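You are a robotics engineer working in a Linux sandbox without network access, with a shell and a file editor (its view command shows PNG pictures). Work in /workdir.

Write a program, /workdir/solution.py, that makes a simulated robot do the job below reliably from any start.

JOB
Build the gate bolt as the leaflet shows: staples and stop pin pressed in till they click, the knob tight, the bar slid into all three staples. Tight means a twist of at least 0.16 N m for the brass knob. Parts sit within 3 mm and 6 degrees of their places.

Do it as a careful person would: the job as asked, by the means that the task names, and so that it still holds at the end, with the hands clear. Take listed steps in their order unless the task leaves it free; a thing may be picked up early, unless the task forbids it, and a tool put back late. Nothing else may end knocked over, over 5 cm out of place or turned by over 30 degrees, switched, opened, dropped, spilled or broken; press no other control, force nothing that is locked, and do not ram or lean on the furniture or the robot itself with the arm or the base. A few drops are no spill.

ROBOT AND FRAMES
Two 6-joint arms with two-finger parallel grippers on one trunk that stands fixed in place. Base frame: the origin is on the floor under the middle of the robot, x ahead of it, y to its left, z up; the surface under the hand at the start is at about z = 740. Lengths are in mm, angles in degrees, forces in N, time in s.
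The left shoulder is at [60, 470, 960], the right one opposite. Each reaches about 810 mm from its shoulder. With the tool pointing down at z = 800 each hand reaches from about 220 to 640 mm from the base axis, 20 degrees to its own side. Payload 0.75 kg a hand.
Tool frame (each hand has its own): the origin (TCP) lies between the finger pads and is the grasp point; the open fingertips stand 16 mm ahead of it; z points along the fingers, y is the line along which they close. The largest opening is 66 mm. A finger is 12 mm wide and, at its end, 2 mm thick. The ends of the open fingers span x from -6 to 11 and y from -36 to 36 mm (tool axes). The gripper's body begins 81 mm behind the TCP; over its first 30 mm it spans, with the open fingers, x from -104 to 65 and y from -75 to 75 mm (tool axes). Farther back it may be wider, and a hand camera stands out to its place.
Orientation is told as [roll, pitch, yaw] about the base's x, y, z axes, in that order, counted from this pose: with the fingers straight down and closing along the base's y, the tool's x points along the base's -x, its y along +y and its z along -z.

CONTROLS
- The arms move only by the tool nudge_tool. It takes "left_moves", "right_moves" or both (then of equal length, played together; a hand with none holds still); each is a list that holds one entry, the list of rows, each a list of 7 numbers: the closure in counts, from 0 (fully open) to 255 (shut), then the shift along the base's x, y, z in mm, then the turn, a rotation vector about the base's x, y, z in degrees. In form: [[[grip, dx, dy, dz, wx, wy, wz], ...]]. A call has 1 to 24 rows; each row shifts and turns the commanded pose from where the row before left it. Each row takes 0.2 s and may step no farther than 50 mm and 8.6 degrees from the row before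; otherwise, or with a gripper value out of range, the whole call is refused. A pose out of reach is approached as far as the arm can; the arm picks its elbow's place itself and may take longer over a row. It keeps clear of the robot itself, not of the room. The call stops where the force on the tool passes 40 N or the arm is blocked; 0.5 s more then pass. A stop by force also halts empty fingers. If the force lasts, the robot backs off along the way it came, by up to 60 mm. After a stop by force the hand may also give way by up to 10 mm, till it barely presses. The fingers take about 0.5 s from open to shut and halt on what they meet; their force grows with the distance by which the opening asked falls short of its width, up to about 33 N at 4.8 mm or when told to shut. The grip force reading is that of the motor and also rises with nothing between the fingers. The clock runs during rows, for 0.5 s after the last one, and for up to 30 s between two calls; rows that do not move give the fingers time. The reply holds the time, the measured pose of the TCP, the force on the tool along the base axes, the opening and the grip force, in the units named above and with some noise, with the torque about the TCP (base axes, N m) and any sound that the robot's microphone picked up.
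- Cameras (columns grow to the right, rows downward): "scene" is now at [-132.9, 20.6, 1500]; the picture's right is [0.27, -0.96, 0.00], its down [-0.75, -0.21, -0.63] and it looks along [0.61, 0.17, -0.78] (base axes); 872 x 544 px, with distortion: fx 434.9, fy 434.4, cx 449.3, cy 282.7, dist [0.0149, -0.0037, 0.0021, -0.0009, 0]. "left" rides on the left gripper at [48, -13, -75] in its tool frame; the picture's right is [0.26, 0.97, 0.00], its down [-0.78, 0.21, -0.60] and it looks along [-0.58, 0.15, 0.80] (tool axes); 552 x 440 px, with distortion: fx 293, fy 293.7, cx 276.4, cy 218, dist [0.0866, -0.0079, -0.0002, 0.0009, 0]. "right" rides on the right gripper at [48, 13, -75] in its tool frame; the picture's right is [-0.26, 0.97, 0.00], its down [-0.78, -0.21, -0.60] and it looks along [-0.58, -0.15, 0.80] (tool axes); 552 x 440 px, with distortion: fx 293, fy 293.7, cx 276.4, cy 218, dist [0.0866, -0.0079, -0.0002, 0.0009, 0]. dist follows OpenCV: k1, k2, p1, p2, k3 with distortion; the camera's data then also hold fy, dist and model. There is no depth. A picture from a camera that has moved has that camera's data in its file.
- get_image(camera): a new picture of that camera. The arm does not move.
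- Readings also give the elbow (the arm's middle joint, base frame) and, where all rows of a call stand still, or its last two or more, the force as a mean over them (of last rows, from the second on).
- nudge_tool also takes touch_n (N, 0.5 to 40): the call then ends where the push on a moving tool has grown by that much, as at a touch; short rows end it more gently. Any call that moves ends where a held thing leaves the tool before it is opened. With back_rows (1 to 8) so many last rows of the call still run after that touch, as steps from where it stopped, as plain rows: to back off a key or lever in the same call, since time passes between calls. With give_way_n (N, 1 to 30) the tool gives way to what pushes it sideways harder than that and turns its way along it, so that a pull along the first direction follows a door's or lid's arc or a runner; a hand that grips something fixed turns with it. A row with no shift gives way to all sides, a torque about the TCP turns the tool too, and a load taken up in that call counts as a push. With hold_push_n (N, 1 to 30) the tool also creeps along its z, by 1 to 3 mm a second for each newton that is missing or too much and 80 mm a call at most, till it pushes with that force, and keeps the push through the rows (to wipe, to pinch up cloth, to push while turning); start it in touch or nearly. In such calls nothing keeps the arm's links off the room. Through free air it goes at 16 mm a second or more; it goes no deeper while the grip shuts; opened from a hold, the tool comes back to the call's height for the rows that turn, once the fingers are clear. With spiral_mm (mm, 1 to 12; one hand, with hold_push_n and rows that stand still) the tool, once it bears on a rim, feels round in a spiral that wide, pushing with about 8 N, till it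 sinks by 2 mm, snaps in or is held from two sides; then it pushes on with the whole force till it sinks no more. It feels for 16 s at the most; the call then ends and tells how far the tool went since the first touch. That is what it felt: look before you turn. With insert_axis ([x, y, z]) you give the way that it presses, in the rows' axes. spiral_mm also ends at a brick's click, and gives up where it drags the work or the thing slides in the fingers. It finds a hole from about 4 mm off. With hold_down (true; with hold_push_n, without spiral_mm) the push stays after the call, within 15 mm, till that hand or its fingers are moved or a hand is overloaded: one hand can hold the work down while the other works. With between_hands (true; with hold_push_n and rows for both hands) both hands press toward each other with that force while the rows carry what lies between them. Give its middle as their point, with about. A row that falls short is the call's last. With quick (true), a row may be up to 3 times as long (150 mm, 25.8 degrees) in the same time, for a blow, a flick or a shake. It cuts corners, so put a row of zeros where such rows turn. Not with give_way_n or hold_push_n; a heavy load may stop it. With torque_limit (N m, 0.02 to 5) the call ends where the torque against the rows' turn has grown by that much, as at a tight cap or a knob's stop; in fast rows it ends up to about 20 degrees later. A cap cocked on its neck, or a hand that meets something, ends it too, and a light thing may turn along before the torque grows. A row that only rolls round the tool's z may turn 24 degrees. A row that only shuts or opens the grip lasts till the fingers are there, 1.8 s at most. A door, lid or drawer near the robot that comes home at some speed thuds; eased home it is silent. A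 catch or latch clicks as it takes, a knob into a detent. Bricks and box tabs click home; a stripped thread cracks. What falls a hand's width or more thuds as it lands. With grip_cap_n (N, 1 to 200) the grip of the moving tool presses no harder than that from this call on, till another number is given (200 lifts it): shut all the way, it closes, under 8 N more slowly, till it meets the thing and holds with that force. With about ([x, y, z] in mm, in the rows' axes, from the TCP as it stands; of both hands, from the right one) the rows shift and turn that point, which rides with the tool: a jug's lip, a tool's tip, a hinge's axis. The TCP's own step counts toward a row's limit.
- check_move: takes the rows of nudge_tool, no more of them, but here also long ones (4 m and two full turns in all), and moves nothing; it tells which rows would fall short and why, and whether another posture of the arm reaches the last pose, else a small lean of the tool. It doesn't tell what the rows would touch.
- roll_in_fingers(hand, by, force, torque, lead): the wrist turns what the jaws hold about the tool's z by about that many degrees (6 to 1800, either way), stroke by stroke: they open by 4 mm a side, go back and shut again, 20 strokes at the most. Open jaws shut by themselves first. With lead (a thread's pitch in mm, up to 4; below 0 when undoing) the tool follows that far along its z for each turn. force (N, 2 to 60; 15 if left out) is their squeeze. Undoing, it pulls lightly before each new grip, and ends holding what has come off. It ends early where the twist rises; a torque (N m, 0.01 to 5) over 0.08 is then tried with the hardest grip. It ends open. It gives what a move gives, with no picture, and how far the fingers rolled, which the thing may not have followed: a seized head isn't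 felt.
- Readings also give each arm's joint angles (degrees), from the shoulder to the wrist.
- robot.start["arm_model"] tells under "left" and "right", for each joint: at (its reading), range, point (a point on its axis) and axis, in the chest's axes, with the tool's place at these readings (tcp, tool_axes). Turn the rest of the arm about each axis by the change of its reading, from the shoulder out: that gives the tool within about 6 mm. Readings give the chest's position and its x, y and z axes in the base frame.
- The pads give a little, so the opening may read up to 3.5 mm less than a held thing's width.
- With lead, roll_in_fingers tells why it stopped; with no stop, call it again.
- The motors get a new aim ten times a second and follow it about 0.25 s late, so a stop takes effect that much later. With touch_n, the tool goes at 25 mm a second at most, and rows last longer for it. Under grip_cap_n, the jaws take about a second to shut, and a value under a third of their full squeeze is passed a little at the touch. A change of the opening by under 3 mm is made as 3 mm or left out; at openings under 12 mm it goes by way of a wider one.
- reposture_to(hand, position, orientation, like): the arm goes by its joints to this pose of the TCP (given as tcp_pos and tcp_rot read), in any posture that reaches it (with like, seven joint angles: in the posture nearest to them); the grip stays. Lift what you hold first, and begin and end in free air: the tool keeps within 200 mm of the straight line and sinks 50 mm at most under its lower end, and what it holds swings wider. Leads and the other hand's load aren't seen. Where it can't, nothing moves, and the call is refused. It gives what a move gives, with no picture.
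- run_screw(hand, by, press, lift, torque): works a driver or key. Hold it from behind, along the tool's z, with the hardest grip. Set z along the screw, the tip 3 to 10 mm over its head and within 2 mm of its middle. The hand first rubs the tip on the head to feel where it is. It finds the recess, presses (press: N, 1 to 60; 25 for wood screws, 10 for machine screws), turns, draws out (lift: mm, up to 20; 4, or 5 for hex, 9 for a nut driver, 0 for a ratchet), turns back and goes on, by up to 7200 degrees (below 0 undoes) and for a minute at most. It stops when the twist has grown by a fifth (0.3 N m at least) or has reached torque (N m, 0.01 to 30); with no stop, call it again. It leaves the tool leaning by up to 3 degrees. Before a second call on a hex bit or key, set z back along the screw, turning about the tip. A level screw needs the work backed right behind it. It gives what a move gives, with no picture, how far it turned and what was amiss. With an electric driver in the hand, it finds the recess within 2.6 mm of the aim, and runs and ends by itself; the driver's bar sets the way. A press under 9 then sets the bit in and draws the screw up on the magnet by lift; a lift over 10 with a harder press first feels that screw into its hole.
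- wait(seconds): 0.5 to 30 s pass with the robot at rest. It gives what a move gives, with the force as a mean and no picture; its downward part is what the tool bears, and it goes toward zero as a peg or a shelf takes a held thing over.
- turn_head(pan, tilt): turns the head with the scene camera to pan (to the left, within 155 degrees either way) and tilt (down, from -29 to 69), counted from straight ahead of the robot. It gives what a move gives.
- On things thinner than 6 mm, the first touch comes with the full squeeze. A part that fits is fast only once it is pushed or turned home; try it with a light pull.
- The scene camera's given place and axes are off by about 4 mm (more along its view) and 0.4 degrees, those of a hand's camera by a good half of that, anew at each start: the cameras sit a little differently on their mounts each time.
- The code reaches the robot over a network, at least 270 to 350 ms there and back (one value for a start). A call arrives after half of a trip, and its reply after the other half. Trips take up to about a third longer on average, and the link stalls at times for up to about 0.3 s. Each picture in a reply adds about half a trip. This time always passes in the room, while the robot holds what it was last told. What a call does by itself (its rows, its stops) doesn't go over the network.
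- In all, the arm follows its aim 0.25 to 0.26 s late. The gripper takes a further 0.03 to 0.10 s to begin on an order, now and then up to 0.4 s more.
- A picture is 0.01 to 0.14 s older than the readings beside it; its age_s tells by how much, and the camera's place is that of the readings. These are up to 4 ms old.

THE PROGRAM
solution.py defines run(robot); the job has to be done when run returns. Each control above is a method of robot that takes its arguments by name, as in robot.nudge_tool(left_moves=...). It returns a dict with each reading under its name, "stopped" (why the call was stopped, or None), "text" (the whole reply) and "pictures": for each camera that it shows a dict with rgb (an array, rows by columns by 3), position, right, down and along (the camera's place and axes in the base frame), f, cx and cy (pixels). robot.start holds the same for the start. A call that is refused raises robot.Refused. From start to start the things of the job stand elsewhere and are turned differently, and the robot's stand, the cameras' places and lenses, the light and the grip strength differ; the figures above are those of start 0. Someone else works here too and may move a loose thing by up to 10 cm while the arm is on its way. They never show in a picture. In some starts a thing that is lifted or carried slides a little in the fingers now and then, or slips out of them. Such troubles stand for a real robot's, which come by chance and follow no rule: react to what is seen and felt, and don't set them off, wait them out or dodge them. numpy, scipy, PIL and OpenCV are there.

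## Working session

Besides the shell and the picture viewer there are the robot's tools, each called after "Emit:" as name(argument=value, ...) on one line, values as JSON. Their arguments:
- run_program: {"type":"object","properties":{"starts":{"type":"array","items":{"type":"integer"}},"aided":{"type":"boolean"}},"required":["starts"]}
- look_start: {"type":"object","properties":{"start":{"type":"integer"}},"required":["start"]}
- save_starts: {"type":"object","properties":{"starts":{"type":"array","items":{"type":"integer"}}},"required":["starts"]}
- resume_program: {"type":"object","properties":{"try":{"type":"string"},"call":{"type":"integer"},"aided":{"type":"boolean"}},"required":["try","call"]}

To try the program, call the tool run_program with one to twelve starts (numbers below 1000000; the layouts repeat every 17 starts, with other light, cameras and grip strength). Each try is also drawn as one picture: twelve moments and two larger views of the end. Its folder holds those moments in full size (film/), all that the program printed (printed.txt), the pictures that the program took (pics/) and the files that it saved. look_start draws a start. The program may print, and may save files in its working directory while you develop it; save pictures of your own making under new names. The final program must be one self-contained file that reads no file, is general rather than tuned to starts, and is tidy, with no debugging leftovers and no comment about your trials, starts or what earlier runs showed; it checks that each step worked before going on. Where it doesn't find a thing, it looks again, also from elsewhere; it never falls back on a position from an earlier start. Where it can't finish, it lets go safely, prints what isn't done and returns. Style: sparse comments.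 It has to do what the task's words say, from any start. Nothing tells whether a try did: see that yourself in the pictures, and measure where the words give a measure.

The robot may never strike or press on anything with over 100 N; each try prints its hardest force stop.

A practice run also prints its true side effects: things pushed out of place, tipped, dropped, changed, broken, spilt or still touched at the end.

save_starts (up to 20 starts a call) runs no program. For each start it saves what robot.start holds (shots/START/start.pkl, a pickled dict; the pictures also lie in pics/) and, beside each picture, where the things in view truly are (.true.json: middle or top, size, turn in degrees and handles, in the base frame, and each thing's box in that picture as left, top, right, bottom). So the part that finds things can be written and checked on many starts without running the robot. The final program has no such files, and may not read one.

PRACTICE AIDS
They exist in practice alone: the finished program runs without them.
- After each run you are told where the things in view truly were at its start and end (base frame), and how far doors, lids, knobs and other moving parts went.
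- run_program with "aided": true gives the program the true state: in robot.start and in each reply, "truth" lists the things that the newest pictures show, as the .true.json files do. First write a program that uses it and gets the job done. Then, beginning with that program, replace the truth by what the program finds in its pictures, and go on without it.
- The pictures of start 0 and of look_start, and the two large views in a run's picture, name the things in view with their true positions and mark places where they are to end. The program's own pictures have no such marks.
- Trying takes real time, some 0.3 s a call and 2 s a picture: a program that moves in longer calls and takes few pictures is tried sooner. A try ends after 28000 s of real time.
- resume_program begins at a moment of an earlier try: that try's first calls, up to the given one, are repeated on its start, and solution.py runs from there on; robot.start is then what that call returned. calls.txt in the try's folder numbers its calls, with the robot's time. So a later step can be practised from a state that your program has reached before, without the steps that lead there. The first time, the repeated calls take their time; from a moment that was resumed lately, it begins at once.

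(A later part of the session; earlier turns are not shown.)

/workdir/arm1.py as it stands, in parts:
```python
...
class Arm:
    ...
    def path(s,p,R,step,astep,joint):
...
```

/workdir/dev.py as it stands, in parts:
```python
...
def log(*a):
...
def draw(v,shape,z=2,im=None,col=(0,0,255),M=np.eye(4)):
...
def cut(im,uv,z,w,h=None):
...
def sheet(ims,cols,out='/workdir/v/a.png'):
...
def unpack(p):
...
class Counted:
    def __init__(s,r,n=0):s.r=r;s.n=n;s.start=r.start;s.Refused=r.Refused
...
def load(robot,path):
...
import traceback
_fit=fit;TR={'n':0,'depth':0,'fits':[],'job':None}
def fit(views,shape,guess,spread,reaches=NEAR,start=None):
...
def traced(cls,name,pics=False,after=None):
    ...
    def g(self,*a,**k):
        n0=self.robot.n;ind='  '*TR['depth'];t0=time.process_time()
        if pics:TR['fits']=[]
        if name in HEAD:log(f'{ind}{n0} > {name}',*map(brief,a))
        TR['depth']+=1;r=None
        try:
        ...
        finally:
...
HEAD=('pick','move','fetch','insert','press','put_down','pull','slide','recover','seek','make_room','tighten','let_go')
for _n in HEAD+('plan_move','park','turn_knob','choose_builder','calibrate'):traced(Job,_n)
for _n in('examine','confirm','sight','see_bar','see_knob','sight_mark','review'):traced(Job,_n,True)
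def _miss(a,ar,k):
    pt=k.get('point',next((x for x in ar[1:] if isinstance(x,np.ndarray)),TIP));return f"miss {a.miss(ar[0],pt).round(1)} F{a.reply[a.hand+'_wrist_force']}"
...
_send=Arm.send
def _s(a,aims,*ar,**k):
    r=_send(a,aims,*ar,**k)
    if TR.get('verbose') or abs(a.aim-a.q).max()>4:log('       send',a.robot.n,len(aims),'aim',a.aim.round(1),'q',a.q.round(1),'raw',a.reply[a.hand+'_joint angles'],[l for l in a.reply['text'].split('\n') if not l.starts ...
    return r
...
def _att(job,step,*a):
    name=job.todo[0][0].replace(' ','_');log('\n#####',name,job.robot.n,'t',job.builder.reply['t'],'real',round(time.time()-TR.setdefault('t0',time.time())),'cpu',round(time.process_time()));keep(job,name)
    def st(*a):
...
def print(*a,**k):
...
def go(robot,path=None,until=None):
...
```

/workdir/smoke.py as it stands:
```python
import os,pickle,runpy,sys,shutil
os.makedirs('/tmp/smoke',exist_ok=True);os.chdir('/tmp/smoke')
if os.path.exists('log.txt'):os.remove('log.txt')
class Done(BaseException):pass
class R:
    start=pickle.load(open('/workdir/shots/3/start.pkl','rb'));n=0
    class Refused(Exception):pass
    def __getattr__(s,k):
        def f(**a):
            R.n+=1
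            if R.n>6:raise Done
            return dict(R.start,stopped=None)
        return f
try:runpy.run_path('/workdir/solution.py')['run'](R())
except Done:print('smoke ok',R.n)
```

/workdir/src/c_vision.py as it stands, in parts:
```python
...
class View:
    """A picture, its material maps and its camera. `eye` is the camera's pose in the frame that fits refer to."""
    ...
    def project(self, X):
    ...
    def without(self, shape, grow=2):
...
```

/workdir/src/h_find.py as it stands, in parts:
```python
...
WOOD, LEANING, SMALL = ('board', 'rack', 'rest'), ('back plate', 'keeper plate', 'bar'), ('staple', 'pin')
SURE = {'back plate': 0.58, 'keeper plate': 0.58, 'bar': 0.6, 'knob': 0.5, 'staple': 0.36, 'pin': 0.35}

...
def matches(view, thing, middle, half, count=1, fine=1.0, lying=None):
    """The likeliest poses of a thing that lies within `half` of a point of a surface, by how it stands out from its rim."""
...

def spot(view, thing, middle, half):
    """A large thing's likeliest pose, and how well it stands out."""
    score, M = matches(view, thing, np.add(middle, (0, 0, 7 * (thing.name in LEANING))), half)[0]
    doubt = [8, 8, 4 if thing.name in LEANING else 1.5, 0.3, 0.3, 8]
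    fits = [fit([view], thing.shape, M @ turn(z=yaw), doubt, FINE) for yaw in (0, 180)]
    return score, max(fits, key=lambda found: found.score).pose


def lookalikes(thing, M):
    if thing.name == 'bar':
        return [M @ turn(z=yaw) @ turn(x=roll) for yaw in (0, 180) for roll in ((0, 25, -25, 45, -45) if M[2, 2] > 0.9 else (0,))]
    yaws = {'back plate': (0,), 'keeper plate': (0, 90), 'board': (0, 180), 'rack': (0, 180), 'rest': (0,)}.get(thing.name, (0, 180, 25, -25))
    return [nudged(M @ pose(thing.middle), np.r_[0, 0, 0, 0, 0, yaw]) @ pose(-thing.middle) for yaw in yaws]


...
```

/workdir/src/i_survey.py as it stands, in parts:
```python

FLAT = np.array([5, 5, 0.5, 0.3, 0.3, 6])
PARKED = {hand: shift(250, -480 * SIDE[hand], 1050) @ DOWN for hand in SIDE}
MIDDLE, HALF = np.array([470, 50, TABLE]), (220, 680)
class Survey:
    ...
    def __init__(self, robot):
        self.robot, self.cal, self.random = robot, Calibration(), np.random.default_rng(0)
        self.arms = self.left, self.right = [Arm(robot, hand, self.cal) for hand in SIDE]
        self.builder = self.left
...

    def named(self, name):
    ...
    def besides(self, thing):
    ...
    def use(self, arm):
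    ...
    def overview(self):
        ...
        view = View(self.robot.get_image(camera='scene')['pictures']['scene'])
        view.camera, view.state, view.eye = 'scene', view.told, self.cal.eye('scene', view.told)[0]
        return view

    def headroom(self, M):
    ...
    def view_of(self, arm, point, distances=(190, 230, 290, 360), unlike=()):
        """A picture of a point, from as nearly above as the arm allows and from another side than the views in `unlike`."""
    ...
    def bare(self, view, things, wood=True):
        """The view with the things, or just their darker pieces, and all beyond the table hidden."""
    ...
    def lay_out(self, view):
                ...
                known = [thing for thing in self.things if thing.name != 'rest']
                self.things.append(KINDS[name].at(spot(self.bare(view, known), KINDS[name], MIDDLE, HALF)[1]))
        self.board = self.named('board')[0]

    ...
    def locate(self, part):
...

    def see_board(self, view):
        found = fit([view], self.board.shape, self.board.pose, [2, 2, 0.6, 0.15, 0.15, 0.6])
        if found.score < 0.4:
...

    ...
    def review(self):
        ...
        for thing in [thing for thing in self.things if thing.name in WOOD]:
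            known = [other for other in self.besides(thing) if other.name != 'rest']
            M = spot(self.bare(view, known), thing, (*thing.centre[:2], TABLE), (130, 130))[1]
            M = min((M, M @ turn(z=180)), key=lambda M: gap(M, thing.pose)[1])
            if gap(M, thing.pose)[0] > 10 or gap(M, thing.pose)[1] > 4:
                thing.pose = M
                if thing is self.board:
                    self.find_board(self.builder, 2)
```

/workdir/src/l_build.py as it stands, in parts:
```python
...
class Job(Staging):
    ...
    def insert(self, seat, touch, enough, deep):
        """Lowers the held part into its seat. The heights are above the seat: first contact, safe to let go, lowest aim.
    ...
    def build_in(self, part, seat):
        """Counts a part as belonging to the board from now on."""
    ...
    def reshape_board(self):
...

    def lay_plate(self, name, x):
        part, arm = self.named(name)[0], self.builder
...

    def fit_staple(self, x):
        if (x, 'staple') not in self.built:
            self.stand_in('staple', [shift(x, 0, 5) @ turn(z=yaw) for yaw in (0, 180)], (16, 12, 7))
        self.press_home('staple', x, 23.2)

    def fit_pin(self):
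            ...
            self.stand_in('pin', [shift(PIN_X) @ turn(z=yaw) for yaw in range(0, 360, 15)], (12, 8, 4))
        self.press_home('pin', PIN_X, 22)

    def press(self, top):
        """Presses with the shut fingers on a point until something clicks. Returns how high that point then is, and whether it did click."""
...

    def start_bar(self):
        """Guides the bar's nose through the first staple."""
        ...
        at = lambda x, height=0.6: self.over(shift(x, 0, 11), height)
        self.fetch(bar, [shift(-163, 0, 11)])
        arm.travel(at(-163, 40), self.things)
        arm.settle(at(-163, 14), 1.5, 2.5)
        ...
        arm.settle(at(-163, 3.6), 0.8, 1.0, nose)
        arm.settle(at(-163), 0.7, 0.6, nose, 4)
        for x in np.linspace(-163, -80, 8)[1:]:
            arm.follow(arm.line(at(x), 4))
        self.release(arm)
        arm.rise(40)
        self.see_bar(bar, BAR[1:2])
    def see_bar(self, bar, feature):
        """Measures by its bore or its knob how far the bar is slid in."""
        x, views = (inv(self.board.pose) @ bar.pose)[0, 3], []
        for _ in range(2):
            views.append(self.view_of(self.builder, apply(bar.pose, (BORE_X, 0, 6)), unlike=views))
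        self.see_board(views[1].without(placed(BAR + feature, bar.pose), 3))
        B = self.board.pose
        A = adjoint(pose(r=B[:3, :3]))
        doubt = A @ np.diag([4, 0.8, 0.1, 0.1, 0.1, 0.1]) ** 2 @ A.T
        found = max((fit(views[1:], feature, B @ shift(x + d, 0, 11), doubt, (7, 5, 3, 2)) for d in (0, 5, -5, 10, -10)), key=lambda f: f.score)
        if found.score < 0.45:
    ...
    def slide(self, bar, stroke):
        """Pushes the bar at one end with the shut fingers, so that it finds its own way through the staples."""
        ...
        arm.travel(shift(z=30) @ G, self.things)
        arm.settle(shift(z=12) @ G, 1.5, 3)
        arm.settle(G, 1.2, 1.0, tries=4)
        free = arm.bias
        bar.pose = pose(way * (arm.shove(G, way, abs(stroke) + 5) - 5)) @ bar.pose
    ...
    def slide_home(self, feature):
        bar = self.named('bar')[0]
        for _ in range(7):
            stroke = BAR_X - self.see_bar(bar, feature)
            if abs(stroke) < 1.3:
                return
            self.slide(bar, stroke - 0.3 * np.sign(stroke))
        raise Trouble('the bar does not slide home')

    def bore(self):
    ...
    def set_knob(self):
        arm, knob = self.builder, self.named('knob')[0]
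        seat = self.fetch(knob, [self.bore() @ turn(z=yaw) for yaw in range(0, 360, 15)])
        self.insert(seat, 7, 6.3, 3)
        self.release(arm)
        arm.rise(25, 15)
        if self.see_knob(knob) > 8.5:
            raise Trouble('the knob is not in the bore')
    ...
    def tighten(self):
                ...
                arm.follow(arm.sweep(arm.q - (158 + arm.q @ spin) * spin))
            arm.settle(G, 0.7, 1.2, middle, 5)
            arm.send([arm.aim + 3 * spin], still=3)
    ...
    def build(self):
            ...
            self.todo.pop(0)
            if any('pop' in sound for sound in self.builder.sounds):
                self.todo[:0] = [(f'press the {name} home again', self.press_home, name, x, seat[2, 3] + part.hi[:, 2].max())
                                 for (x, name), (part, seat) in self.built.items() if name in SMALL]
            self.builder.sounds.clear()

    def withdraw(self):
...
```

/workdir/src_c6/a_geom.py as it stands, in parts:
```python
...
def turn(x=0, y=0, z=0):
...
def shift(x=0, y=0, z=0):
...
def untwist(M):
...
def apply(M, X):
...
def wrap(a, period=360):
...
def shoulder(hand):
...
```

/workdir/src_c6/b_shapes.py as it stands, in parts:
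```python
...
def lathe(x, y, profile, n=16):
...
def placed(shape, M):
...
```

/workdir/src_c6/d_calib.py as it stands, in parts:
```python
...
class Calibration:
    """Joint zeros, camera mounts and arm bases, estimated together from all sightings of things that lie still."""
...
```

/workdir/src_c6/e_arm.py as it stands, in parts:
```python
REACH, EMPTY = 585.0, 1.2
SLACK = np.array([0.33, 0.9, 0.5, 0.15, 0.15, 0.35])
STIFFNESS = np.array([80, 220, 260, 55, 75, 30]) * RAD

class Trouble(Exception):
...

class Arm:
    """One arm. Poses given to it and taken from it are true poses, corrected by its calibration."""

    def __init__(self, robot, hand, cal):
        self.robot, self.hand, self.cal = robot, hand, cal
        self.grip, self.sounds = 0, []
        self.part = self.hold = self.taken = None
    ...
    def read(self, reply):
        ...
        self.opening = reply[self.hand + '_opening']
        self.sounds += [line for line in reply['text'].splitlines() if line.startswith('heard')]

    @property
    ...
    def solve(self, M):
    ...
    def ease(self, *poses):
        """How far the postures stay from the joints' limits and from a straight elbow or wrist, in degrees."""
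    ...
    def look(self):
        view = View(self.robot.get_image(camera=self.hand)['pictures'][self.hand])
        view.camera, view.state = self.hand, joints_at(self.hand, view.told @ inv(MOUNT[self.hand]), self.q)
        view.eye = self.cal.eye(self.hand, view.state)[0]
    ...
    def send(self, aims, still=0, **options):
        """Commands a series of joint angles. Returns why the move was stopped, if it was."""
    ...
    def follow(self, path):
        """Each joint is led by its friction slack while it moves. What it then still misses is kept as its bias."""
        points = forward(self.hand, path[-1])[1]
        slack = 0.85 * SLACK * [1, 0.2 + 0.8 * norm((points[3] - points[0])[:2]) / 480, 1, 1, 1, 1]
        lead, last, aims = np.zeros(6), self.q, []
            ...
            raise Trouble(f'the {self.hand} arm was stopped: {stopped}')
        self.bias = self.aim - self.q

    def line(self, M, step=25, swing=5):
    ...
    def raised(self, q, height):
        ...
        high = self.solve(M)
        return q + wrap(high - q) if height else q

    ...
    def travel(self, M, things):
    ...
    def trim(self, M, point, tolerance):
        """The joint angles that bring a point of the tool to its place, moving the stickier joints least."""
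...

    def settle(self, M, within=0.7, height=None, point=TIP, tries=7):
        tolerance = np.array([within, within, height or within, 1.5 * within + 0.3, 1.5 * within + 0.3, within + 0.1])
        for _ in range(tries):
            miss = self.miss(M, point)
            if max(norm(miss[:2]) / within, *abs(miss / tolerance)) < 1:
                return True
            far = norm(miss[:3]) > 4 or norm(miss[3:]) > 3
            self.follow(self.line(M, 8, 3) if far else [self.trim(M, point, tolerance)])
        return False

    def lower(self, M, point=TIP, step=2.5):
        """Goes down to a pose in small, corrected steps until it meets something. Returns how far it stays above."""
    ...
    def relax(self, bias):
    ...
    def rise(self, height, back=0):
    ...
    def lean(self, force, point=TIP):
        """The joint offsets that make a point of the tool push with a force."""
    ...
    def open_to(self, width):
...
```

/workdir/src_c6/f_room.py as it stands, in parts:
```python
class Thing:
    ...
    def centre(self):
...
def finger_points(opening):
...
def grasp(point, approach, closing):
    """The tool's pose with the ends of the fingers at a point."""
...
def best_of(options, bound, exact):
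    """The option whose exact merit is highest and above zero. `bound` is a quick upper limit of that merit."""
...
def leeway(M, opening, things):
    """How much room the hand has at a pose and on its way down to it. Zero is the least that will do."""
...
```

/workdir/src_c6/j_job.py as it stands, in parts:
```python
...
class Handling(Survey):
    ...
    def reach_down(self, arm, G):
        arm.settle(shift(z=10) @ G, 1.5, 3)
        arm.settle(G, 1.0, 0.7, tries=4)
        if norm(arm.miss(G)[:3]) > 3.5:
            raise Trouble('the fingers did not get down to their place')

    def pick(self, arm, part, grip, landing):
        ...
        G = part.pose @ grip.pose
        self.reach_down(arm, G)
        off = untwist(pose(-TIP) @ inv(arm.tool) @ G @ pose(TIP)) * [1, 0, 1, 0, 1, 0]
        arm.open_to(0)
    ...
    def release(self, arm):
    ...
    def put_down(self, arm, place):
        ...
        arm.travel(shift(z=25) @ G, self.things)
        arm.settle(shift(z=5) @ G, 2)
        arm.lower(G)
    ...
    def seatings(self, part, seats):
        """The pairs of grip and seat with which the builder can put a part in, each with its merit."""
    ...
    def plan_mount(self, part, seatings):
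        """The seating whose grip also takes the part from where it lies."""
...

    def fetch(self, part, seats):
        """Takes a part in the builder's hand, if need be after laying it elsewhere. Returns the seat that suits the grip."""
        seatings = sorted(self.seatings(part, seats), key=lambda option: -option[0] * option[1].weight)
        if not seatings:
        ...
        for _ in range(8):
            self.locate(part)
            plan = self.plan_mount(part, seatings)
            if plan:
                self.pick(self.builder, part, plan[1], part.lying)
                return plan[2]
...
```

```bash
cd /workdir; grep -A3 "> press \[5.. 38\|> press \[4.. 28" runs/038_start{3,4}/log.txt | head -0; for s in 3 4; do W=130 ./L 038_start$s 'open_to|=== ck|send|travel' | tail -9 | head -7; done; python3 - <<'E'
def sub(f,a,b,n=1):
    s=open(f).read();assert s.count(a)>=1,(f,a);open(f,'w').write(s.replace(a,b) if n==0 else s.replace(a,b,n))
f='src/e_arm.py'
sub(f,"SLACK = np.array([0.33, 0.9, 0.5, 0.15, 0.15, 0.35])","SLACK = np.array([0.26, 0.76, 0.34, 0.1, 0.06, 0.24])")
sub(f,"slack = 0.85 * SLACK *","slack = SLACK *")
sub(f,"What it then still misses is kept as its bias.","What it then still misses goes into its bias,\n        though only in part where it may be noise.")
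sub(f,"        self.bias = self.aim - self.q\n","        miss = path[-1] - self.q\n        self.bias = self.bias + miss * (1 - 0.6 * np.exp(-np.mean(miss ** 2) / 0.3 ** 2))\n")
sub(f,"        return q + wrap(high - q) if height else q","        return np.clip(q + wrap(high - q), *LIMITS) if height else q")
sub(f,"STIFFNESS =","LIMITS = np.array([(-170, -90, 15, -175, 5, -175), (170, 85, 172, 175, 122, 175)])\nSTIFFNESS =")
sub(f,'''    def settle(self, M, within=0.7, height=None, point=TIP, tries=7):
        tolerance = np.array([within, within, height or within, 1.5 * within + 0.3, 1.5 * within + 0.3, within + 0.1])
        for _ in range(tries):
            miss = self.miss(M, point)
            if max(norm(miss[:2]) / within, *abs(miss / tolerance)) < 1:
                return True
            far = norm(miss[:3]) > 4 or norm(miss[3:]) > 3
            self.follow(self.line(M, 8, 3) if far else [self.trim(M, point, tolerance)])
        return False
''','''    def settle(self, M, within, height, point=TIP):
        """Corrects the pose until it is near enough, asking for less with each try."""
        tolerance = np.array([within, within, height, 1.5 * within + 0.3, 1.5 * within + 0.3, within + 0.1])
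        for leniency in (1, 1, 1, 1, 1.2, 1.4, 1.6, 1.9, 2.3, 3):
            miss = self.miss(M, point)
            if max(norm(miss[:2]) / within, *abs(miss / tolerance)) < leniency:
                return
            far = norm(miss[:3]) > 4 or norm(miss[3:]) > 3
            self.follow(self.line(M, 8, 3) if far else [self.trim(M, point, tolerance)])
        raise Trouble(f'the {self.hand} hand does not get to its place')
''')
sub(f,"    def __init__(self, robot, hand, cal):\n        self.robot, self.hand, self.cal = robot, hand, cal\n        self.grip, self.sounds = 0, []","    def __init__(self, robot, hand, cal, sounds):\n        self.robot, self.hand, self.cal, self.sounds, self.grip = robot, hand, cal, sounds, 0")
sub(f,"        self.sounds += [line for line in reply['text'].splitlines() if line.startswith('heard')]\n","        self.sounds += heard(reply)\n")
sub(f,"class Arm:","def heard(reply):\n    return [line for line in reply['text'].splitlines() if line.startswith('heard')]\n\n\nclass Arm:")
sub(f,"        view = View(self.robot.get_image(camera=self.hand)['pictures'][self.hand])\n","        reply = self.robot.get_image(camera=self.hand)\n        self.sounds += heard(reply)\n        view = View(reply['pictures'][self.hand])\n")
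f='src/i_survey.py'
sub(f,"self.robot, self.cal, self.random = robot, Calibration(), np.random.default_rng(0)","self.robot, self.cal, self.random, self.sounds = robot, Calibration(), np.random.default_rng(0), []")
sub(f,"Arm(robot, hand, self.cal)","Arm(robot, hand, self.cal, self.sounds)")
sub(f,"""self.cal.eye('scene', view.told)[0]
        return view
""","""self.cal.eye('scene', view.told)[0]
        return view.without([(apply(arm.tool, np.r_[BODY, finger_points(66)]), 'metal') for arm in self.arms], 6)
""")
sub(f,"""            known = [other for other in self.besides(thing) if other.name != 'rest']
            M = spot(self.bare(view, known), thing, (*thing.centre[:2], TABLE), (130, 130))[1]
            M = min((M, M @ turn(z=180)), key=lambda M: gap(M, thing.pose)[1])
            if gap(M, thing.pose)[0] > 10 or gap(M, thing.pose)[1] > 4:
                thing.pose = M
""","""            clear = self.bare(view, [other for other in self.besides(thing) if other.name != 'rest'])
            stayed, found = fit([clear], thing.shape, thing.pose, ROUGH, FINE), spot(clear, thing, (*thing.centre[:2], TABLE), (130, 130))
            M = min((found.pose, found.pose @ turn(z=180)), key=lambda M: gap(M, thing.pose)[1])
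            if found.score > stayed.score - 0.03 and max(gap(M, thing.pose) / np.array([10, 4])) > 1:
                thing.pose = M
""")
sub(f,"KINDS[name], MIDDLE, HALF)[1]))","KINDS[name], MIDDLE, HALF).pose))")
f='src/h_find.py'
s=open(f).read();a=s.index('def spot(');b=s.index('def lookalikes')
s=s[:a]+'''def spot(view, thing, middle, half):
    """The best fit of a large thing among its likeliest places."""
    likely = matches(view, thing, np.add(middle, (0, 0, 7 * (thing.name in LEANING))), half, 3 if thing.name == 'rest' else 1)
    doubt = ROUGH * [1, 1, 3 if thing.name in LEANING else 1, 1, 1, 1]
    return max((fit([view], thing.shape, M @ turn(z=yaw), doubt, FINE) for _, M in likely for yaw in (0, 180)), key=lambda found: found.score)


'''+s[b:]
s=s.replace("SURE = {","FLAT, ROUGH = np.array([(5, 5, 0.5, 0.3, 0.3, 6), (8, 8, 1.5, 0.3, 0.3, 8)])\nSURE = {")
s=s.replace("yaws = {'back plate': (0,), 'keeper plate': (0, 90), 'board': (0, 180), 'rack': (0, 180), 'rest': (0,)}.get","yaws = {'back plate': (0,), 'keeper plate': (0, 90)}.get")
open(f,'w').write(s)
sub('src/i_survey.py',"FLAT = np.array([5, 5, 0.5, 0.3, 0.3, 6])\n","")
f='src/j_job.py'
sub(f,'''        arm.settle(shift(z=10) @ G, 1.5, 3)
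        arm.settle(G, 1.0, 0.7, tries=4)
        if norm(arm.miss(G)[:3]) > 3.5:
            raise Trouble('the fingers did not get down to their place')
''','''        arm.settle(shift(z=14) @ G, 1.5, 3)
        if arm.lower(shift(z=1) @ G, step=4.5) > 1.5:
            raise Trouble('something is in the way of the fingers')
        arm.settle(G, 1.0, 0.8)
''')
sub(f,"arm.settle(shift(z=5) @ G, 2)","arm.settle(shift(z=5) @ G, 2, 2)")
sub(f,'''    def fetch(self, part, seats):
        """Takes a part in the builder's hand, if need be after laying it elsewhere. Returns the seat that suits the grip."""
''','''    def seat_of(self, part, seats):
        """The seat in which a part stands, perhaps not yet all the way down."""
        for seat in seats:
            off = untwist(inv(self.board.pose @ seat) @ part.pose)
            upright = norm(off[3:]) < (4 if part.name in LEANING else 14)
            if upright and norm(off[:2]) < 3 and off[2] < (2.5 if part.name in LEANING else 9):
                return seat

    def fetch(self, part, seats, done):
        """Takes a part in the builder's hand, if need be after laying it elsewhere. Returns the seat that suits the grip,
        or nothing if the part turns out to be in one of the places in `done`."""
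''')
sub(f,'''            self.locate(part)
            plan = self.plan_mount''','''            self.locate(part)
            if self.seat_of(part, done) is not None:
                return None
            plan = self.plan_mount''')
f='src/l_build.py'
s=open(f).read();a=s.index('    def lay_plate(');b=s.index('    def fit_staple(')
s=s[:a]+'''    def put_in(self, part, seats, heights):
        seat = self.fetch(part, seats, seats)
        if seat is None:
            return self.seat_of(part, seats)
        self.insert(seat, *heights)
        self.release(self.builder)
        self.builder.rise(25, 15)
        return seat

    def lay_plate(self, name, x):
        part = self.named(name)[0]
        seat = self.put_in(part, [shift(x) @ turn(z=yaw) for yaw in (0, 180)], (8.6, 1.5, 0))
        self.locate(part)
        if self.seat_of(part, [seat, seat @ turn(z=180)]) is None:
            raise Trouble(f'the {name} does not lie on its pegs')
        self.build_in(part, seat)

    def stand_in(self, name, seats, heights):
        effort = lambda part: (norm(part.centre - shoulder(self.builder.hand)) + 300 * (not self.plan_mount(part, self.seatings(part, seats)))
                               - 1000 * (self.seat_of(part, seats) is not None))
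        part = min(self.named(name), key=effort)
        self.build_in(part, self.put_in(part, seats, heights))

'''+s[b:]
a=s.index('    def press(self');b=s.index('    def start_bar(')
s=s[:a]+'''    def press(self, spot):
        """Presses with the shut fingers on a spot of the board until something clicks.
        Returns how high above the spot they then are, and whether it did click."""
        arm, top = self.builder, apply(self.board.pose, spot)
        options = [(grasp(top - rot(across * tilt) @ np.cross(EZ, across) * 4 * np.sign(tilt), rot(across * tilt) @ -EZ, across), 1 - abs(tilt) / 50)
                   for across in (rot(a * EZ) @ EX for a in range(0, 360, 30)) for tilt in (0, 8, -8, 16, -16, 24, -24, 32, -32)]
        choice = best_of(options, lambda o: o[1] * min(arm.ease(o[0]), 18) / (1 + norm(arm.solve(o[0]) - arm.q) / 2000) if arm.ease(o[0]) > 0 else 0,
                         lambda o: o[1] * leeway(shift(z=6) @ o[0], 0, self.things))
        if choice is None:
            raise Trouble('there is no room to press')
        point, relative = apply(inv(choice[0]), top), inv(self.board.pose) @ choice[0]
        self.use(arm).open_to(0)
        arm.travel(shift(z=40) @ choice[0], self.things)
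        self.see_board(arm.look())
        G = self.board.pose @ relative
        arm.settle(shift(z=12) @ G, 1.0, 2, point)
        arm.lower(shift(z=1.5) @ G, point)
        free, before = arm.bias, len(self.sounds)
        for force in (7, 13, 19, 25):
            aim = arm.trim(shift(z=-arm.miss(G, point)[2]) @ G, point, np.array([2, 2, 1, 3, 3, 3])) + arm.lean(-force * EZ, point)
            if arm.send([(arm.aim + aim) / 2, aim], still=4) or self.sounds[before:] or arm.miss(G, point)[2] > 4:
                break
        above = -arm.miss(G, point)[2]
        arm.relax(free)
        arm.rise(30)
        return above, any('snap' in sound or 'click' in sound for sound in self.sounds[before:])

    def press_home(self, name, x, tries=3):
        """A part that does not click may be home already; then its height tells."""
        part, seat = self.built[x, name]
        for n in range(4):
            above, clicked = self.press(apply(seat, (0, 0, part.hi[:, 2].max())))
            if clicked or (n + 1 >= tries and -3 < above < 1.2):
                return
        if above < 0:
            self.lost.append(part.at(self.board.pose @ self.built.pop((x, name))[1]))
            self.reshape_board()
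        raise Trouble(f'the {name} does not click home')

'''+s[b:]
s=s.replace("self.press_home('staple', x, 23.2)","self.press_home('staple', x)").replace("self.press_home('pin', PIN_X, 22)","self.press_home('pin', PIN_X)")
s=s.replace('''        self.fetch(bar, [shift(-163, 0, 11)])
''','''        if self.fetch(bar, [shift(-163, 0, 11)], [shift(x, 0, 11) for x in range(-150, 50, 3)]) is None:
            return
''')
s=s.replace('''        arm.settle(at(-163), 0.7, 0.6, nose, 4)
        for x in np.linspace(-163, -80, 8)[1:]:
            arm.follow(arm.line(at(x), 4))
        self.release(arm)
''','''        arm.settle(at(-163, 0.9), 0.7, 0.7, nose)
        try:
            for x in np.linspace(-163, -80, 8)[1:]:
                arm.follow(arm.line(at(x), 4))
        finally:
            self.release(arm)
''')
s=s.replace('''        x, views = (inv(self.board.pose) @ bar.pose)[0, 3], []
        for _ in range(2):
            views.append(self.view_of(self.builder, apply(bar.pose, (BORE_X, 0, 6)), unlike=views))
        self.see_board(views[1].without(placed(BAR + feature, bar.pose), 3))
''','''        x, views = (inv(self.board.pose) @ bar.pose)[0, 3], []
        for _ in range(2):
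            views.append(self.view_of(self.builder, apply(bar.pose, (BORE_X, 0, 6)), unlike=views))
        self.see_board(*[view.without(placed(BAR + feature, bar.pose), 3) for view in views])
''').replace("fit(views[1:], feature,","fit(views, feature,")
s=s.replace('''        arm.settle(shift(z=12) @ G, 1.5, 3)
        arm.settle(G, 1.2, 1.0, tries=4)
''','''        self.reach_down(arm, G)
''')
s=s.replace('''        bar = self.named('bar')[0]
        for _ in range(7):
            stroke = BAR_X - self.see_bar(bar, feature)
            if abs(stroke) < 1.3:
                return
            self.slide(bar, stroke - 0.3 * np.sign(stroke))
''','''        bar, extra, last = self.named('bar')[0], 0, 0
        for n in range(7):
            stroke = BAR_X - self.see_bar(bar, feature)
            if abs(stroke) < 1.2 + 0.15 * n:
                return
            extra, last = min(extra + abs(stroke) / 2, 2) if stroke * last > 0 else 0, stroke
            self.slide(bar, stroke + extra * np.sign(stroke))
''')
s=s.replace('''        arm, knob = self.builder, self.named('knob')[0]
        seat = self.fetch(knob, [self.bore() @ turn(z=yaw) for yaw in range(0, 360, 15)])
        self.insert(seat, 7, 6.3, 3)
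        self.release(arm)
        arm.rise(25, 15)
''','''        knob = self.named('knob')[0]
        self.put_in(knob, [self.bore() @ turn(z=yaw) for yaw in range(0, 360, 15)], (7, 6.3, 3))
''')
s=s.replace("arm.settle(G, 0.7, 1.2, middle, 5)","arm.settle(G, 0.7, 1.2, middle)")
s=s.replace('''            if any('pop' in sound for sound in self.builder.sounds):
                self.todo[:0] = [(f'press the {name} home again', self.press_home, name, x, seat[2, 3] + part.hi[:, 2].max())
                                 for (x, name), (part, seat) in self.built.items() if name in SMALL]
            self.builder.sounds.clear()
''','''            if any('pop' in sound for sound in self.sounds):
                self.todo[:0] = [(f'press the {name} home again', self.press_home, name, x, 1) for x, name in self.built if name in SMALL]
            self.sounds.clear()
''')
open(f,'w').write(s)
sub('src/i_survey.py','''    def see_board(self, view):
        found = fit([view], ''','''    def see_board(self, *views):
        found = fit(views, ''')
sub('dev.py',"def _s(a,aims,*ar,**k):\n    r=_send(a,aims,*ar,**k)","def _s(a,aims,*ar,**k):\n    r=_send(a,aims,*ar,**k)\n    if TR['job_step']=='tighten_the_knob' and a.grip==255:log('         tw',a.robot.n,'q6 %.1f aim %.1f'%(a.q[5],a.aim[5]),a.reply[a.hand+'_moment'],a.reply[a.hand+'_wrist_force'],a.opening)")
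sub('dev.py',"TR={'n':0,","TR={'job_step':'','n':0,")
sub('dev.py',"name=job.todo[0][0].replace(' ','_');","name=TR['job_step']=job.todo[0][0].replace(' ','_');")
sub('dev.py',"abs(a.aim-a.q).max()>4","abs(a.aim-a.q).max()>7")
sub('dev.py',"if name in HEAD:log(","if name=='see_board' and TR['depth']>0 and not pics:return f(self,*a,**k)\n        if name in HEAD:log(")
sub('dev.py',"def _miss(","_sb=Job.see_board\ndef _sb2(job,*v):\n    B=job.board.pose;_sb(job,*v);log('  '*TR['depth'],'see_board s=%.2f'%TR['fits'][-1][3].score,untwist(inv(B)@job.board.pose).round(1))\nJob.see_board=_sb2\ndef _miss(")
E
cat > solution.py <<'E'
import sys;sys.path.insert(0,'/workdir')
from dev import *
def run(robot):go(robot)
E
python3 smoke.py; grep -n "tries=\|\.sounds" src/*.py
```

```text
  1135-1143 lower @[517. 379.9 807.6] [ 3.5 0. 16.2] => 0.61 miss [-0.3 -0.3 -0.7 -0.2 0. 0.1] F[-4.0, 0.2, -1.9] 
      *** 1147 ['heard: snap'] None
1132-1149 press => (786.90,True) 
BUILT
1149 > let_go left
1149-1151 let_go 
1153 > let_go right
  844-853 lower @[478.8 283.3 807.8] [ 3.5 -0. 16.2] => 1.10 miss [-1. -0.4 -1.3 0.1 0. 0. ] F[-2.0, 1.1, 2.4] 
      *** 858 ['heard: snap'] None
840-860 press => (786.22,True) 
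BUILT
860 > let_go left
860-862 let_go 
864 > let_go right
smoke ok 7
src/e_arm.py:21:        self.robot, self.hand, self.cal, self.sounds, self.grip = robot, hand, cal, sounds, 0
src/e_arm.py:32:        self.sounds += heard(reply)
src/e_arm.py:63:        self.sounds += heard(reply)
src/i_survey.py:11:        self.robot, self.cal, self.random, self.sounds = robot, Calibration(), np.random.default_rng(0), []
src/i_survey.py:12:        self.arms = self.left, self.right = [Arm(robot, hand, self.cal, self.sounds) for hand in SIDE]
src/l_build.py:96:        free, before = arm.bias, len(self.sounds)
src/l_build.py:99:            if arm.send([(arm.aim + aim) / 2, aim], still=4) or self.sounds[before:] or arm.miss(G, point)[2] > 4:
src/l_build.py:104:        return above, any('snap' in sound or 'click' in sound for sound in self.sounds[before:])
src/l_build.py:106:    def press_home(self, name, x, tries=3):
src/l_build.py:300:            if any('pop' in sound for sound in self.sounds):
src/l_build.py:302:            self.sounds.clear()
```

```bash
cd /workdir; cat > /tmp/a.py <<'E'
import sys;sys.path.insert(0,'/workdir')
from dev import *
ims=[]
for r in('038_start3','038_start4','038_start10'):
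  for kind in('confirm','sight','examine'):
    for fn in sorted(glob.glob(f'runs/{r}/v*_{kind}.pkl'))[-1:]:
        for vs,sh,gs,p in pickle.load(open(fn,'rb')):
            if len(sh)!=2:continue
            v=unpack(vs[0]);uv=v.project(apply(p,(0,0,5)));z=5
            ims.append(cut(draw(v,sh,z,cv2.resize((255*(v.rgb[:,:,::-1]/255)**.55).astype(np.uint8),None,fx=z,fy=z,interpolation=cv2.INTER_CUBIC),M=p),uv,z,500))
sheet(ims,3)
E
python3 /tmp/a.py
```

```text
(no output)
```

View /workdir/v/a.png

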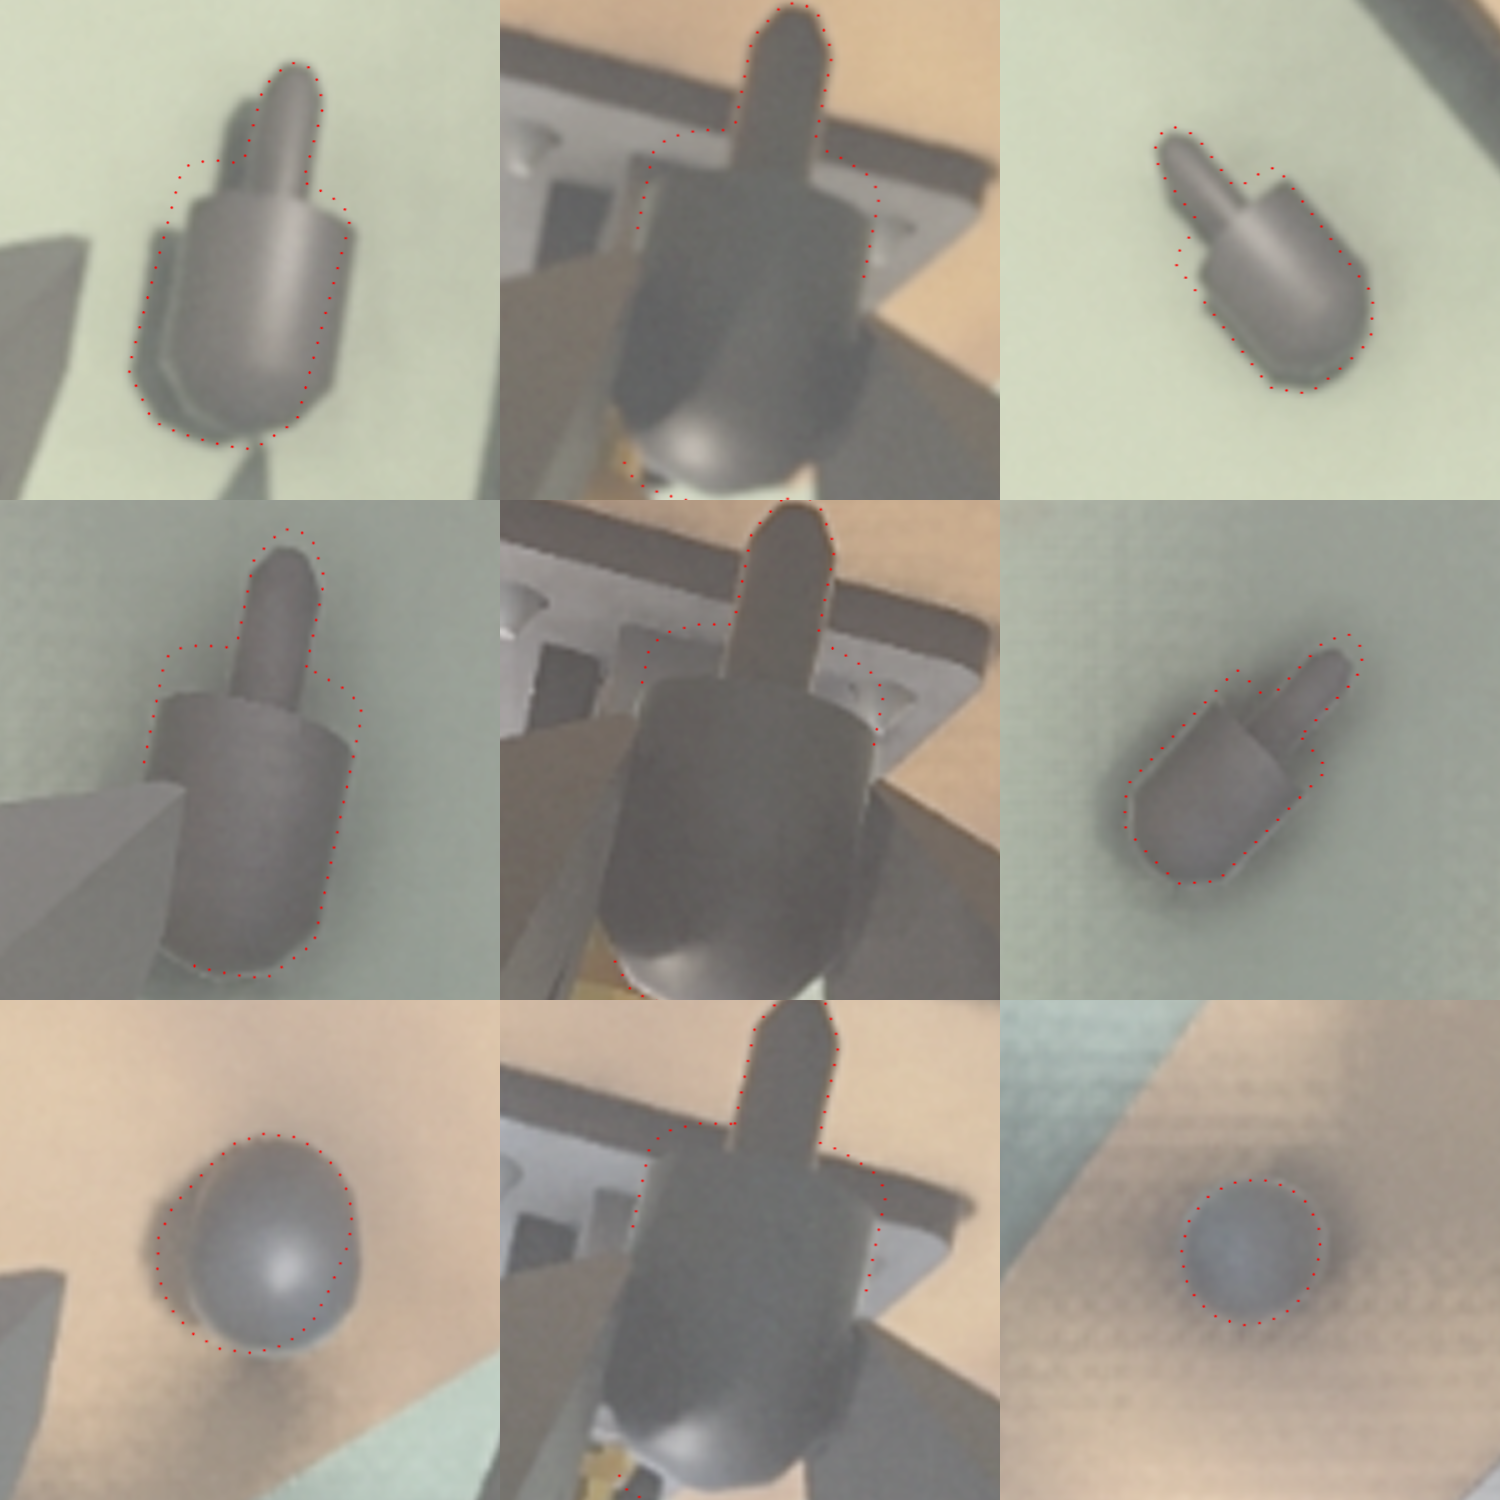

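```bash
cd /workdir; cat > /tmp/a.py <<'E'
import sys;sys.path.insert(0,'/workdir')
from dev import *
from dev import _fit
from scipy.optimize import minimize
D=[]
for fn in sorted(glob.glob('runs/03[68]_*/v*.pkl')):
    if 'sight_mark' in fn or 'review' in fn:continue
    for vs,sh,gs,p in pickle.load(open(fn,'rb')):
        if len(sh)!=2 or sh[0][1]!='metal':continue
        vs=[unpack(v) for v in vs]
        if _fit(vs,sh,p,[1]*6,(2,)).score>.42:
            for v in vs:
                m=v.maps;m['mix']=(m['steel']-.25*m['light']).astype(np.float32)
            D.append((fn,vs,p@shift(z=2)))
print(len(D))
def pin(x,m):return [(lathe(0,0,[(x[0],0),(x[0],x[1]),(x[2],x[3]),(1.5,x[4])]),m),(lathe(0,0,[(x[5],0),(x[5],x[6]),(x[7],-14)]),m)]
def doubt(fn,p):return [2,2,2,3,3,3] if 'sight' in fn or abs(p[2,3]-748)>2 else [3,3,.5,.3,.3,5]
x=np.array([8,16.5,5.5,18.8,20,2.85,-11.5,1.4])
for m in('metal','mix','steel'):
    print(m,np.array([_fit(vs,pin(x,m),p,doubt(fn,p)).score for fn,vs,p in D]).round(2))
def cost(x):
    fs=[_fit(vs,pin(x,'mix'),p,doubt(fn,p),FINE) for fn,vs,p in D]
    return np.mean([np.mean(np.minimum(f.detail['miss']**2,2)) for f in fs])
for it in range(2):
  for k in range(8):
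    c=[(cost(x+d*np.eye(8)[k]),d) for d in(-.4,-.2,0,.2,.4)];x[k]+=min(c)[1]
  print(x,min(c))
ims=[]
for fn,vs,p in D[::max(1,len(D)//8)][:8]:
    for m in('mix','steel'):
        f=_fit(vs,pin(x,m),p,doubt(fn,p));v=vs[0];uv=v.project(apply(p,(0,0,3)));z=4
        ims.append(cut(draw(v,pin(x,m),z,cv2.resize((255*(v.rgb[:,:,::-1]/255)**.55).astype(np.uint8),None,fx=z,fy=z,interpolation=cv2.INTER_CUBIC),M=f.pose),uv,z,360))
sheet(ims,4)
E
python3 /tmp/a.py
```

```text
43
metal [0.55 0.58 0.53 0.46 0.44 0.36 0.46 0.44 0.47 0.59 0.42 0.57 0.77 0.49 0.61 0.64 0.57 0.58 0.75 0.57 0.7  0.46 0.48 0.43 0.49 0.66 0.63 0.61 0.45 0.77 0.4  0.54 0.48
 0.45 0.49 0.47 0.59 0.64 0.58 0.81 0.81 0.54 0.42]
mix [0.55 0.6  0.51 0.47 0.34 0.29 0.44 0.38 0.45 0.63 0.48 0.6  0.75 0.41 0.6  0.6  0.49 0.5  0.69 0.65 0.68 0.44 0.5  0.43 0.5  0.65 0.58 0.59 0.46 0.66 0.4  0.54 0.5
 0.43 0.42 0.44 0.63 0.62 0.61 0.81 0.56 0.53 0.35]
steel [0.55 0.61 0.49 0.45 0.32 0.3  0.43 0.36 0.43 0.61 0.5  0.61 0.73 0.45 0.63 0.6  0.44 0.43 0.64 0.55 0.69 0.44 0.47 0.41 0.46 0.64 0.6  0.59 0.39 0.57 0.41 0.56 0.45
 0.42 0.42 0.42 0.64 0.49 0.58 0.81 0.5  0.49 0.36]
[  7.6   16.1    5.1   18.4   19.8    2.85 -11.5    1.4 ] (np.float64(0.8192098126385514), 0)
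[  7.4   15.7    4.7   18.    19.4    2.85 -11.3    1.4 ] (np.float64(0.754854510408503), 0)
```

View /workdir/v/a.png

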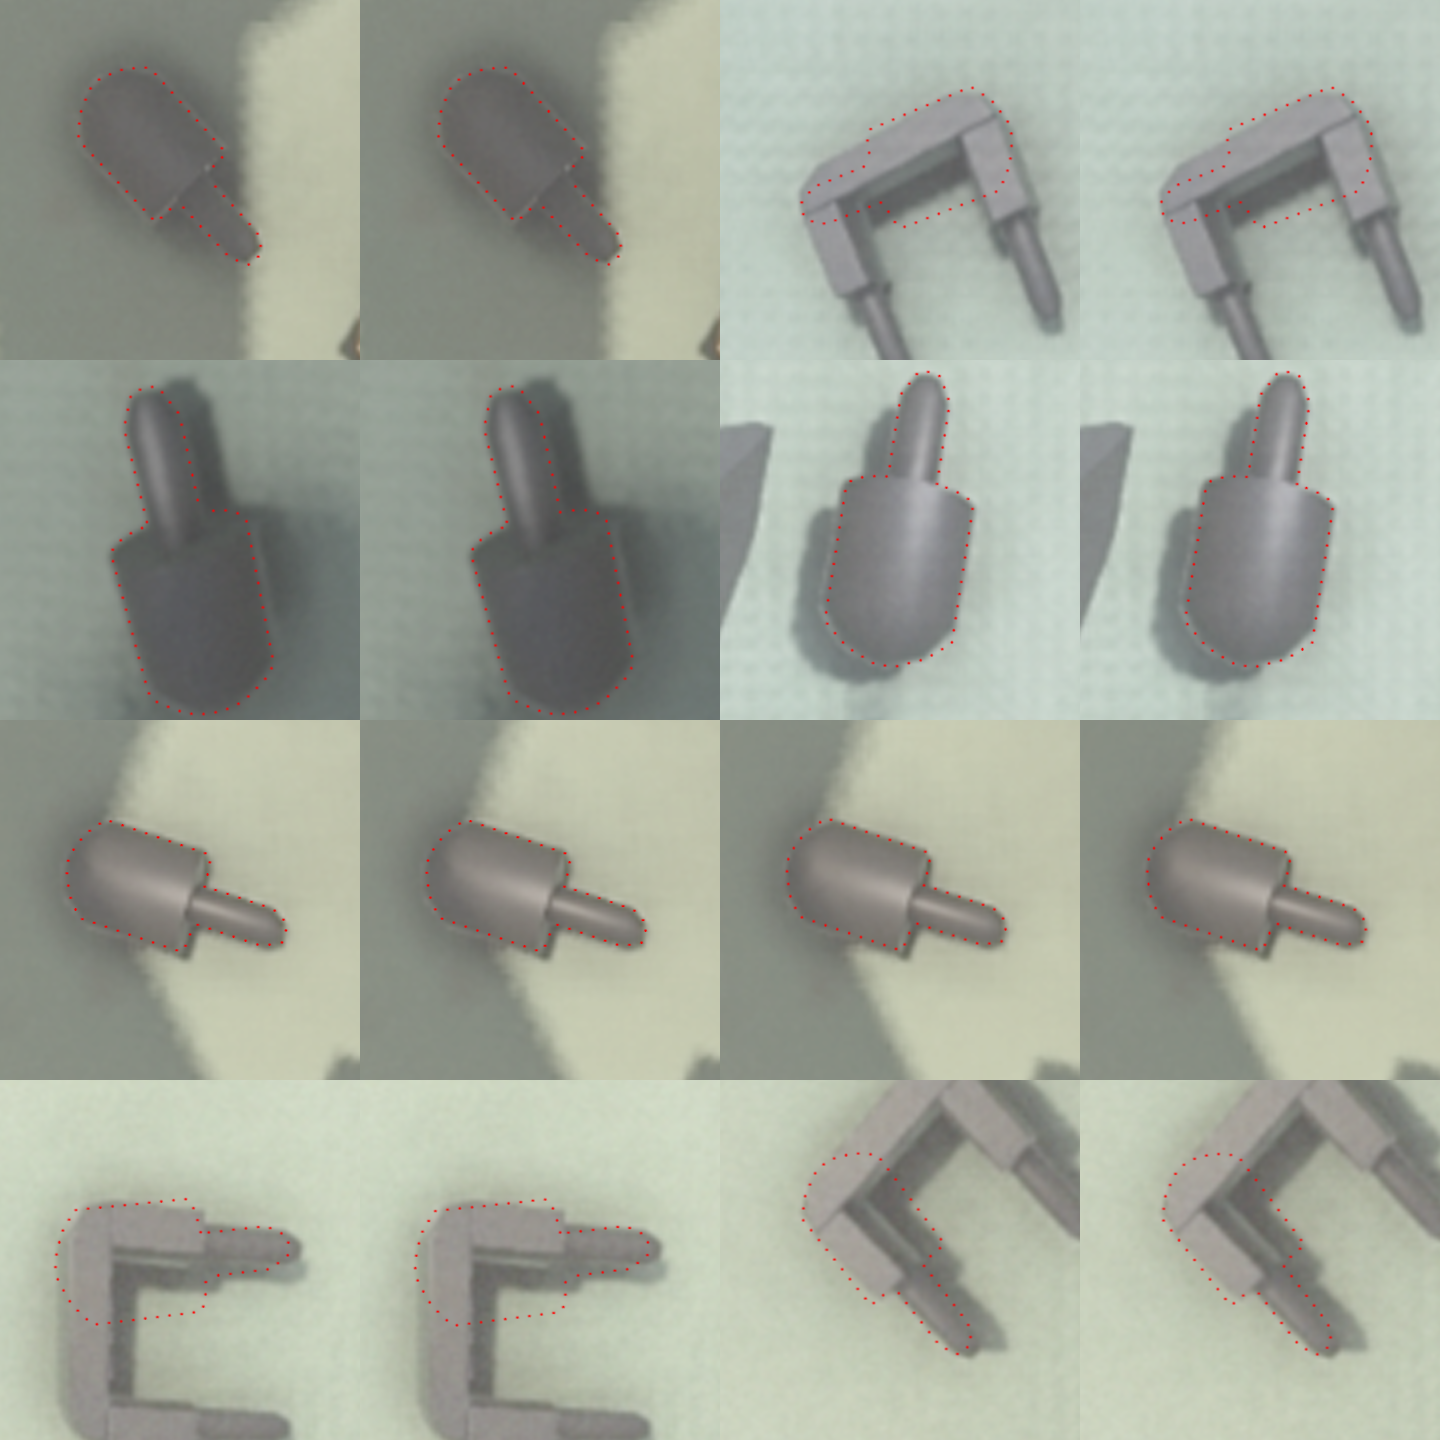

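```bash
cd /workdir; cat > /tmp/a.py <<'E'
import sys;sys.path.insert(0,'/workdir')
from dev import *
from dev import _fit
D=[];S=[];PS=[]
for fn in sorted(glob.glob('runs/03[68]_*/v*.pkl')):
    if 'sight_mark' in fn or 'review' in fn:continue
    R={}
    for vs,sh,gs,p in pickle.load(open(fn,'rb')):
        if len(sh) not in(2,5) or sh[0][1]!='metal':continue
        vs=[unpack(v) for v in vs]
        for v in vs:m=v.maps;m['mix']=(m['steel']-.25*m['light']).astype(np.float32)
        R[len(sh)]=(_fit(vs,sh,p,[1]*6,(2,)).score,vs,p)
    st=R.get(5,(0,))[0]>.5
    if 2 in R and R[2][0]>.42:(PS if st else D).append((fn,R[2][1],R[2][2]@shift(z=2)))
    if 5 in R and R[5][0]>.44 and (R[5][2][2,3]<749 or 'sight' in fn):S.append((fn,*R[5][1:]))
print(len(D),len(PS),len(S))
def pin(x,m):return [(lathe(0,0,[(x[0],0),(x[0],x[1]),(x[2],x[3]),(1.5,x[4])]),m),(lathe(0,0,[(x[5],0),(x[5],x[6]),(x[7],x[8])]),m)]
def doubt(fn,p):return [2,2,2,3,3,3] if 'sight' in fn or abs(p[2,3]-748)>2 else [3,3,.5,.3,.3,5]
x=np.array([7.8,16,5,18.5,19.8,2.85,-11.5,1.4,-14])
def cost(x):
    fs=[_fit(vs,pin(x,'mix'),p,doubt(fn,p),FINE) for fn,vs,p in D]
    return np.mean([np.mean(np.minimum(f.detail['miss']**2,1.5)) for f in fs])
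for it in range(3):
  for k in range(9):
    c=[(cost(x+d*np.eye(9)[k]),d) for d in(-.3,-.15,0,.15,.3)];x[k]+=min(c)[1]
  print(x,min(c))
for m in('metal','mix','steel'):
    print(m,np.sort([_fit(vs,pin(x,m),p,doubt(fn,p)).score for fn,vs,p in D]).round(2))
    print('  pin on staple',np.sort([_fit(vs,pin(x,m),p,doubt(fn,p)).score for fn,vs,p in PS]).round(2))
    print('  staples',np.percentile([_fit(vs,[(X,m) for X,_ in STAPLE],p,doubt(fn,p)).score for fn,vs,p in S],[0,5,10,25,50,75,100]).round(2))
E
python3 /tmp/a.py
```

```text
26 17 83
[  7.5   15.7    4.7   18.2   19.5    2.85 -11.35   1.4  -13.7 ] (np.float64(0.4752786727639676), 0.3)
[  7.35  15.4    4.55  18.2   19.65   2.85 -11.65   1.4  -13.7 ] (np.float64(0.4475226524803825), 0)
[  7.35  15.1    4.4   18.2   19.35   2.85 -11.65   1.55 -13.7 ] (np.float64(0.4201086076634878), 0)
metal [0.54 0.59 0.67 0.74 0.74 0.74 0.75 0.75 0.76 0.78 0.78 0.8  0.8  0.8  0.82 0.85 0.85 0.85 0.86 0.86 0.91 0.93 0.93 0.93 0.95 0.98]
  pin on staple [0.32 0.37 0.43 0.45 0.47 0.47 0.48 0.49 0.5  0.51 0.51 0.51 0.53 0.53 0.55 0.57 0.58]
  staples [0.43 0.51 0.56 0.62 0.71 0.76 0.99]
mix [0.52 0.52 0.55 0.62 0.65 0.71 0.72 0.73 0.74 0.75 0.75 0.78 0.78 0.79 0.8  0.8  0.8  0.86 0.86 0.87 0.88 0.91 0.91 0.93 0.96 0.96]
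  pin on staple [0.32 0.39 0.39 0.42 0.42 0.45 0.46 0.46 0.48 0.48 0.48 0.49 0.5  0.51 0.51 0.53 0.57]
  staples [0.35 0.46 0.54 0.62 0.69 0.75 0.93]
steel [0.43 0.46 0.51 0.54 0.59 0.61 0.68 0.69 0.69 0.7  0.71 0.76 0.76 0.76 0.78 0.8  0.82 0.83 0.83 0.83 0.86 0.9  0.91 0.91 0.92 0.92]
  pin on staple [0.31 0.35 0.36 0.39 0.39 0.41 0.43 0.45 0.46 0.47 0.47 0.47 0.48 0.49 0.5  0.51 0.54]
  staples [0.17 0.35 0.45 0.58 0.68 0.74 0.84]
```

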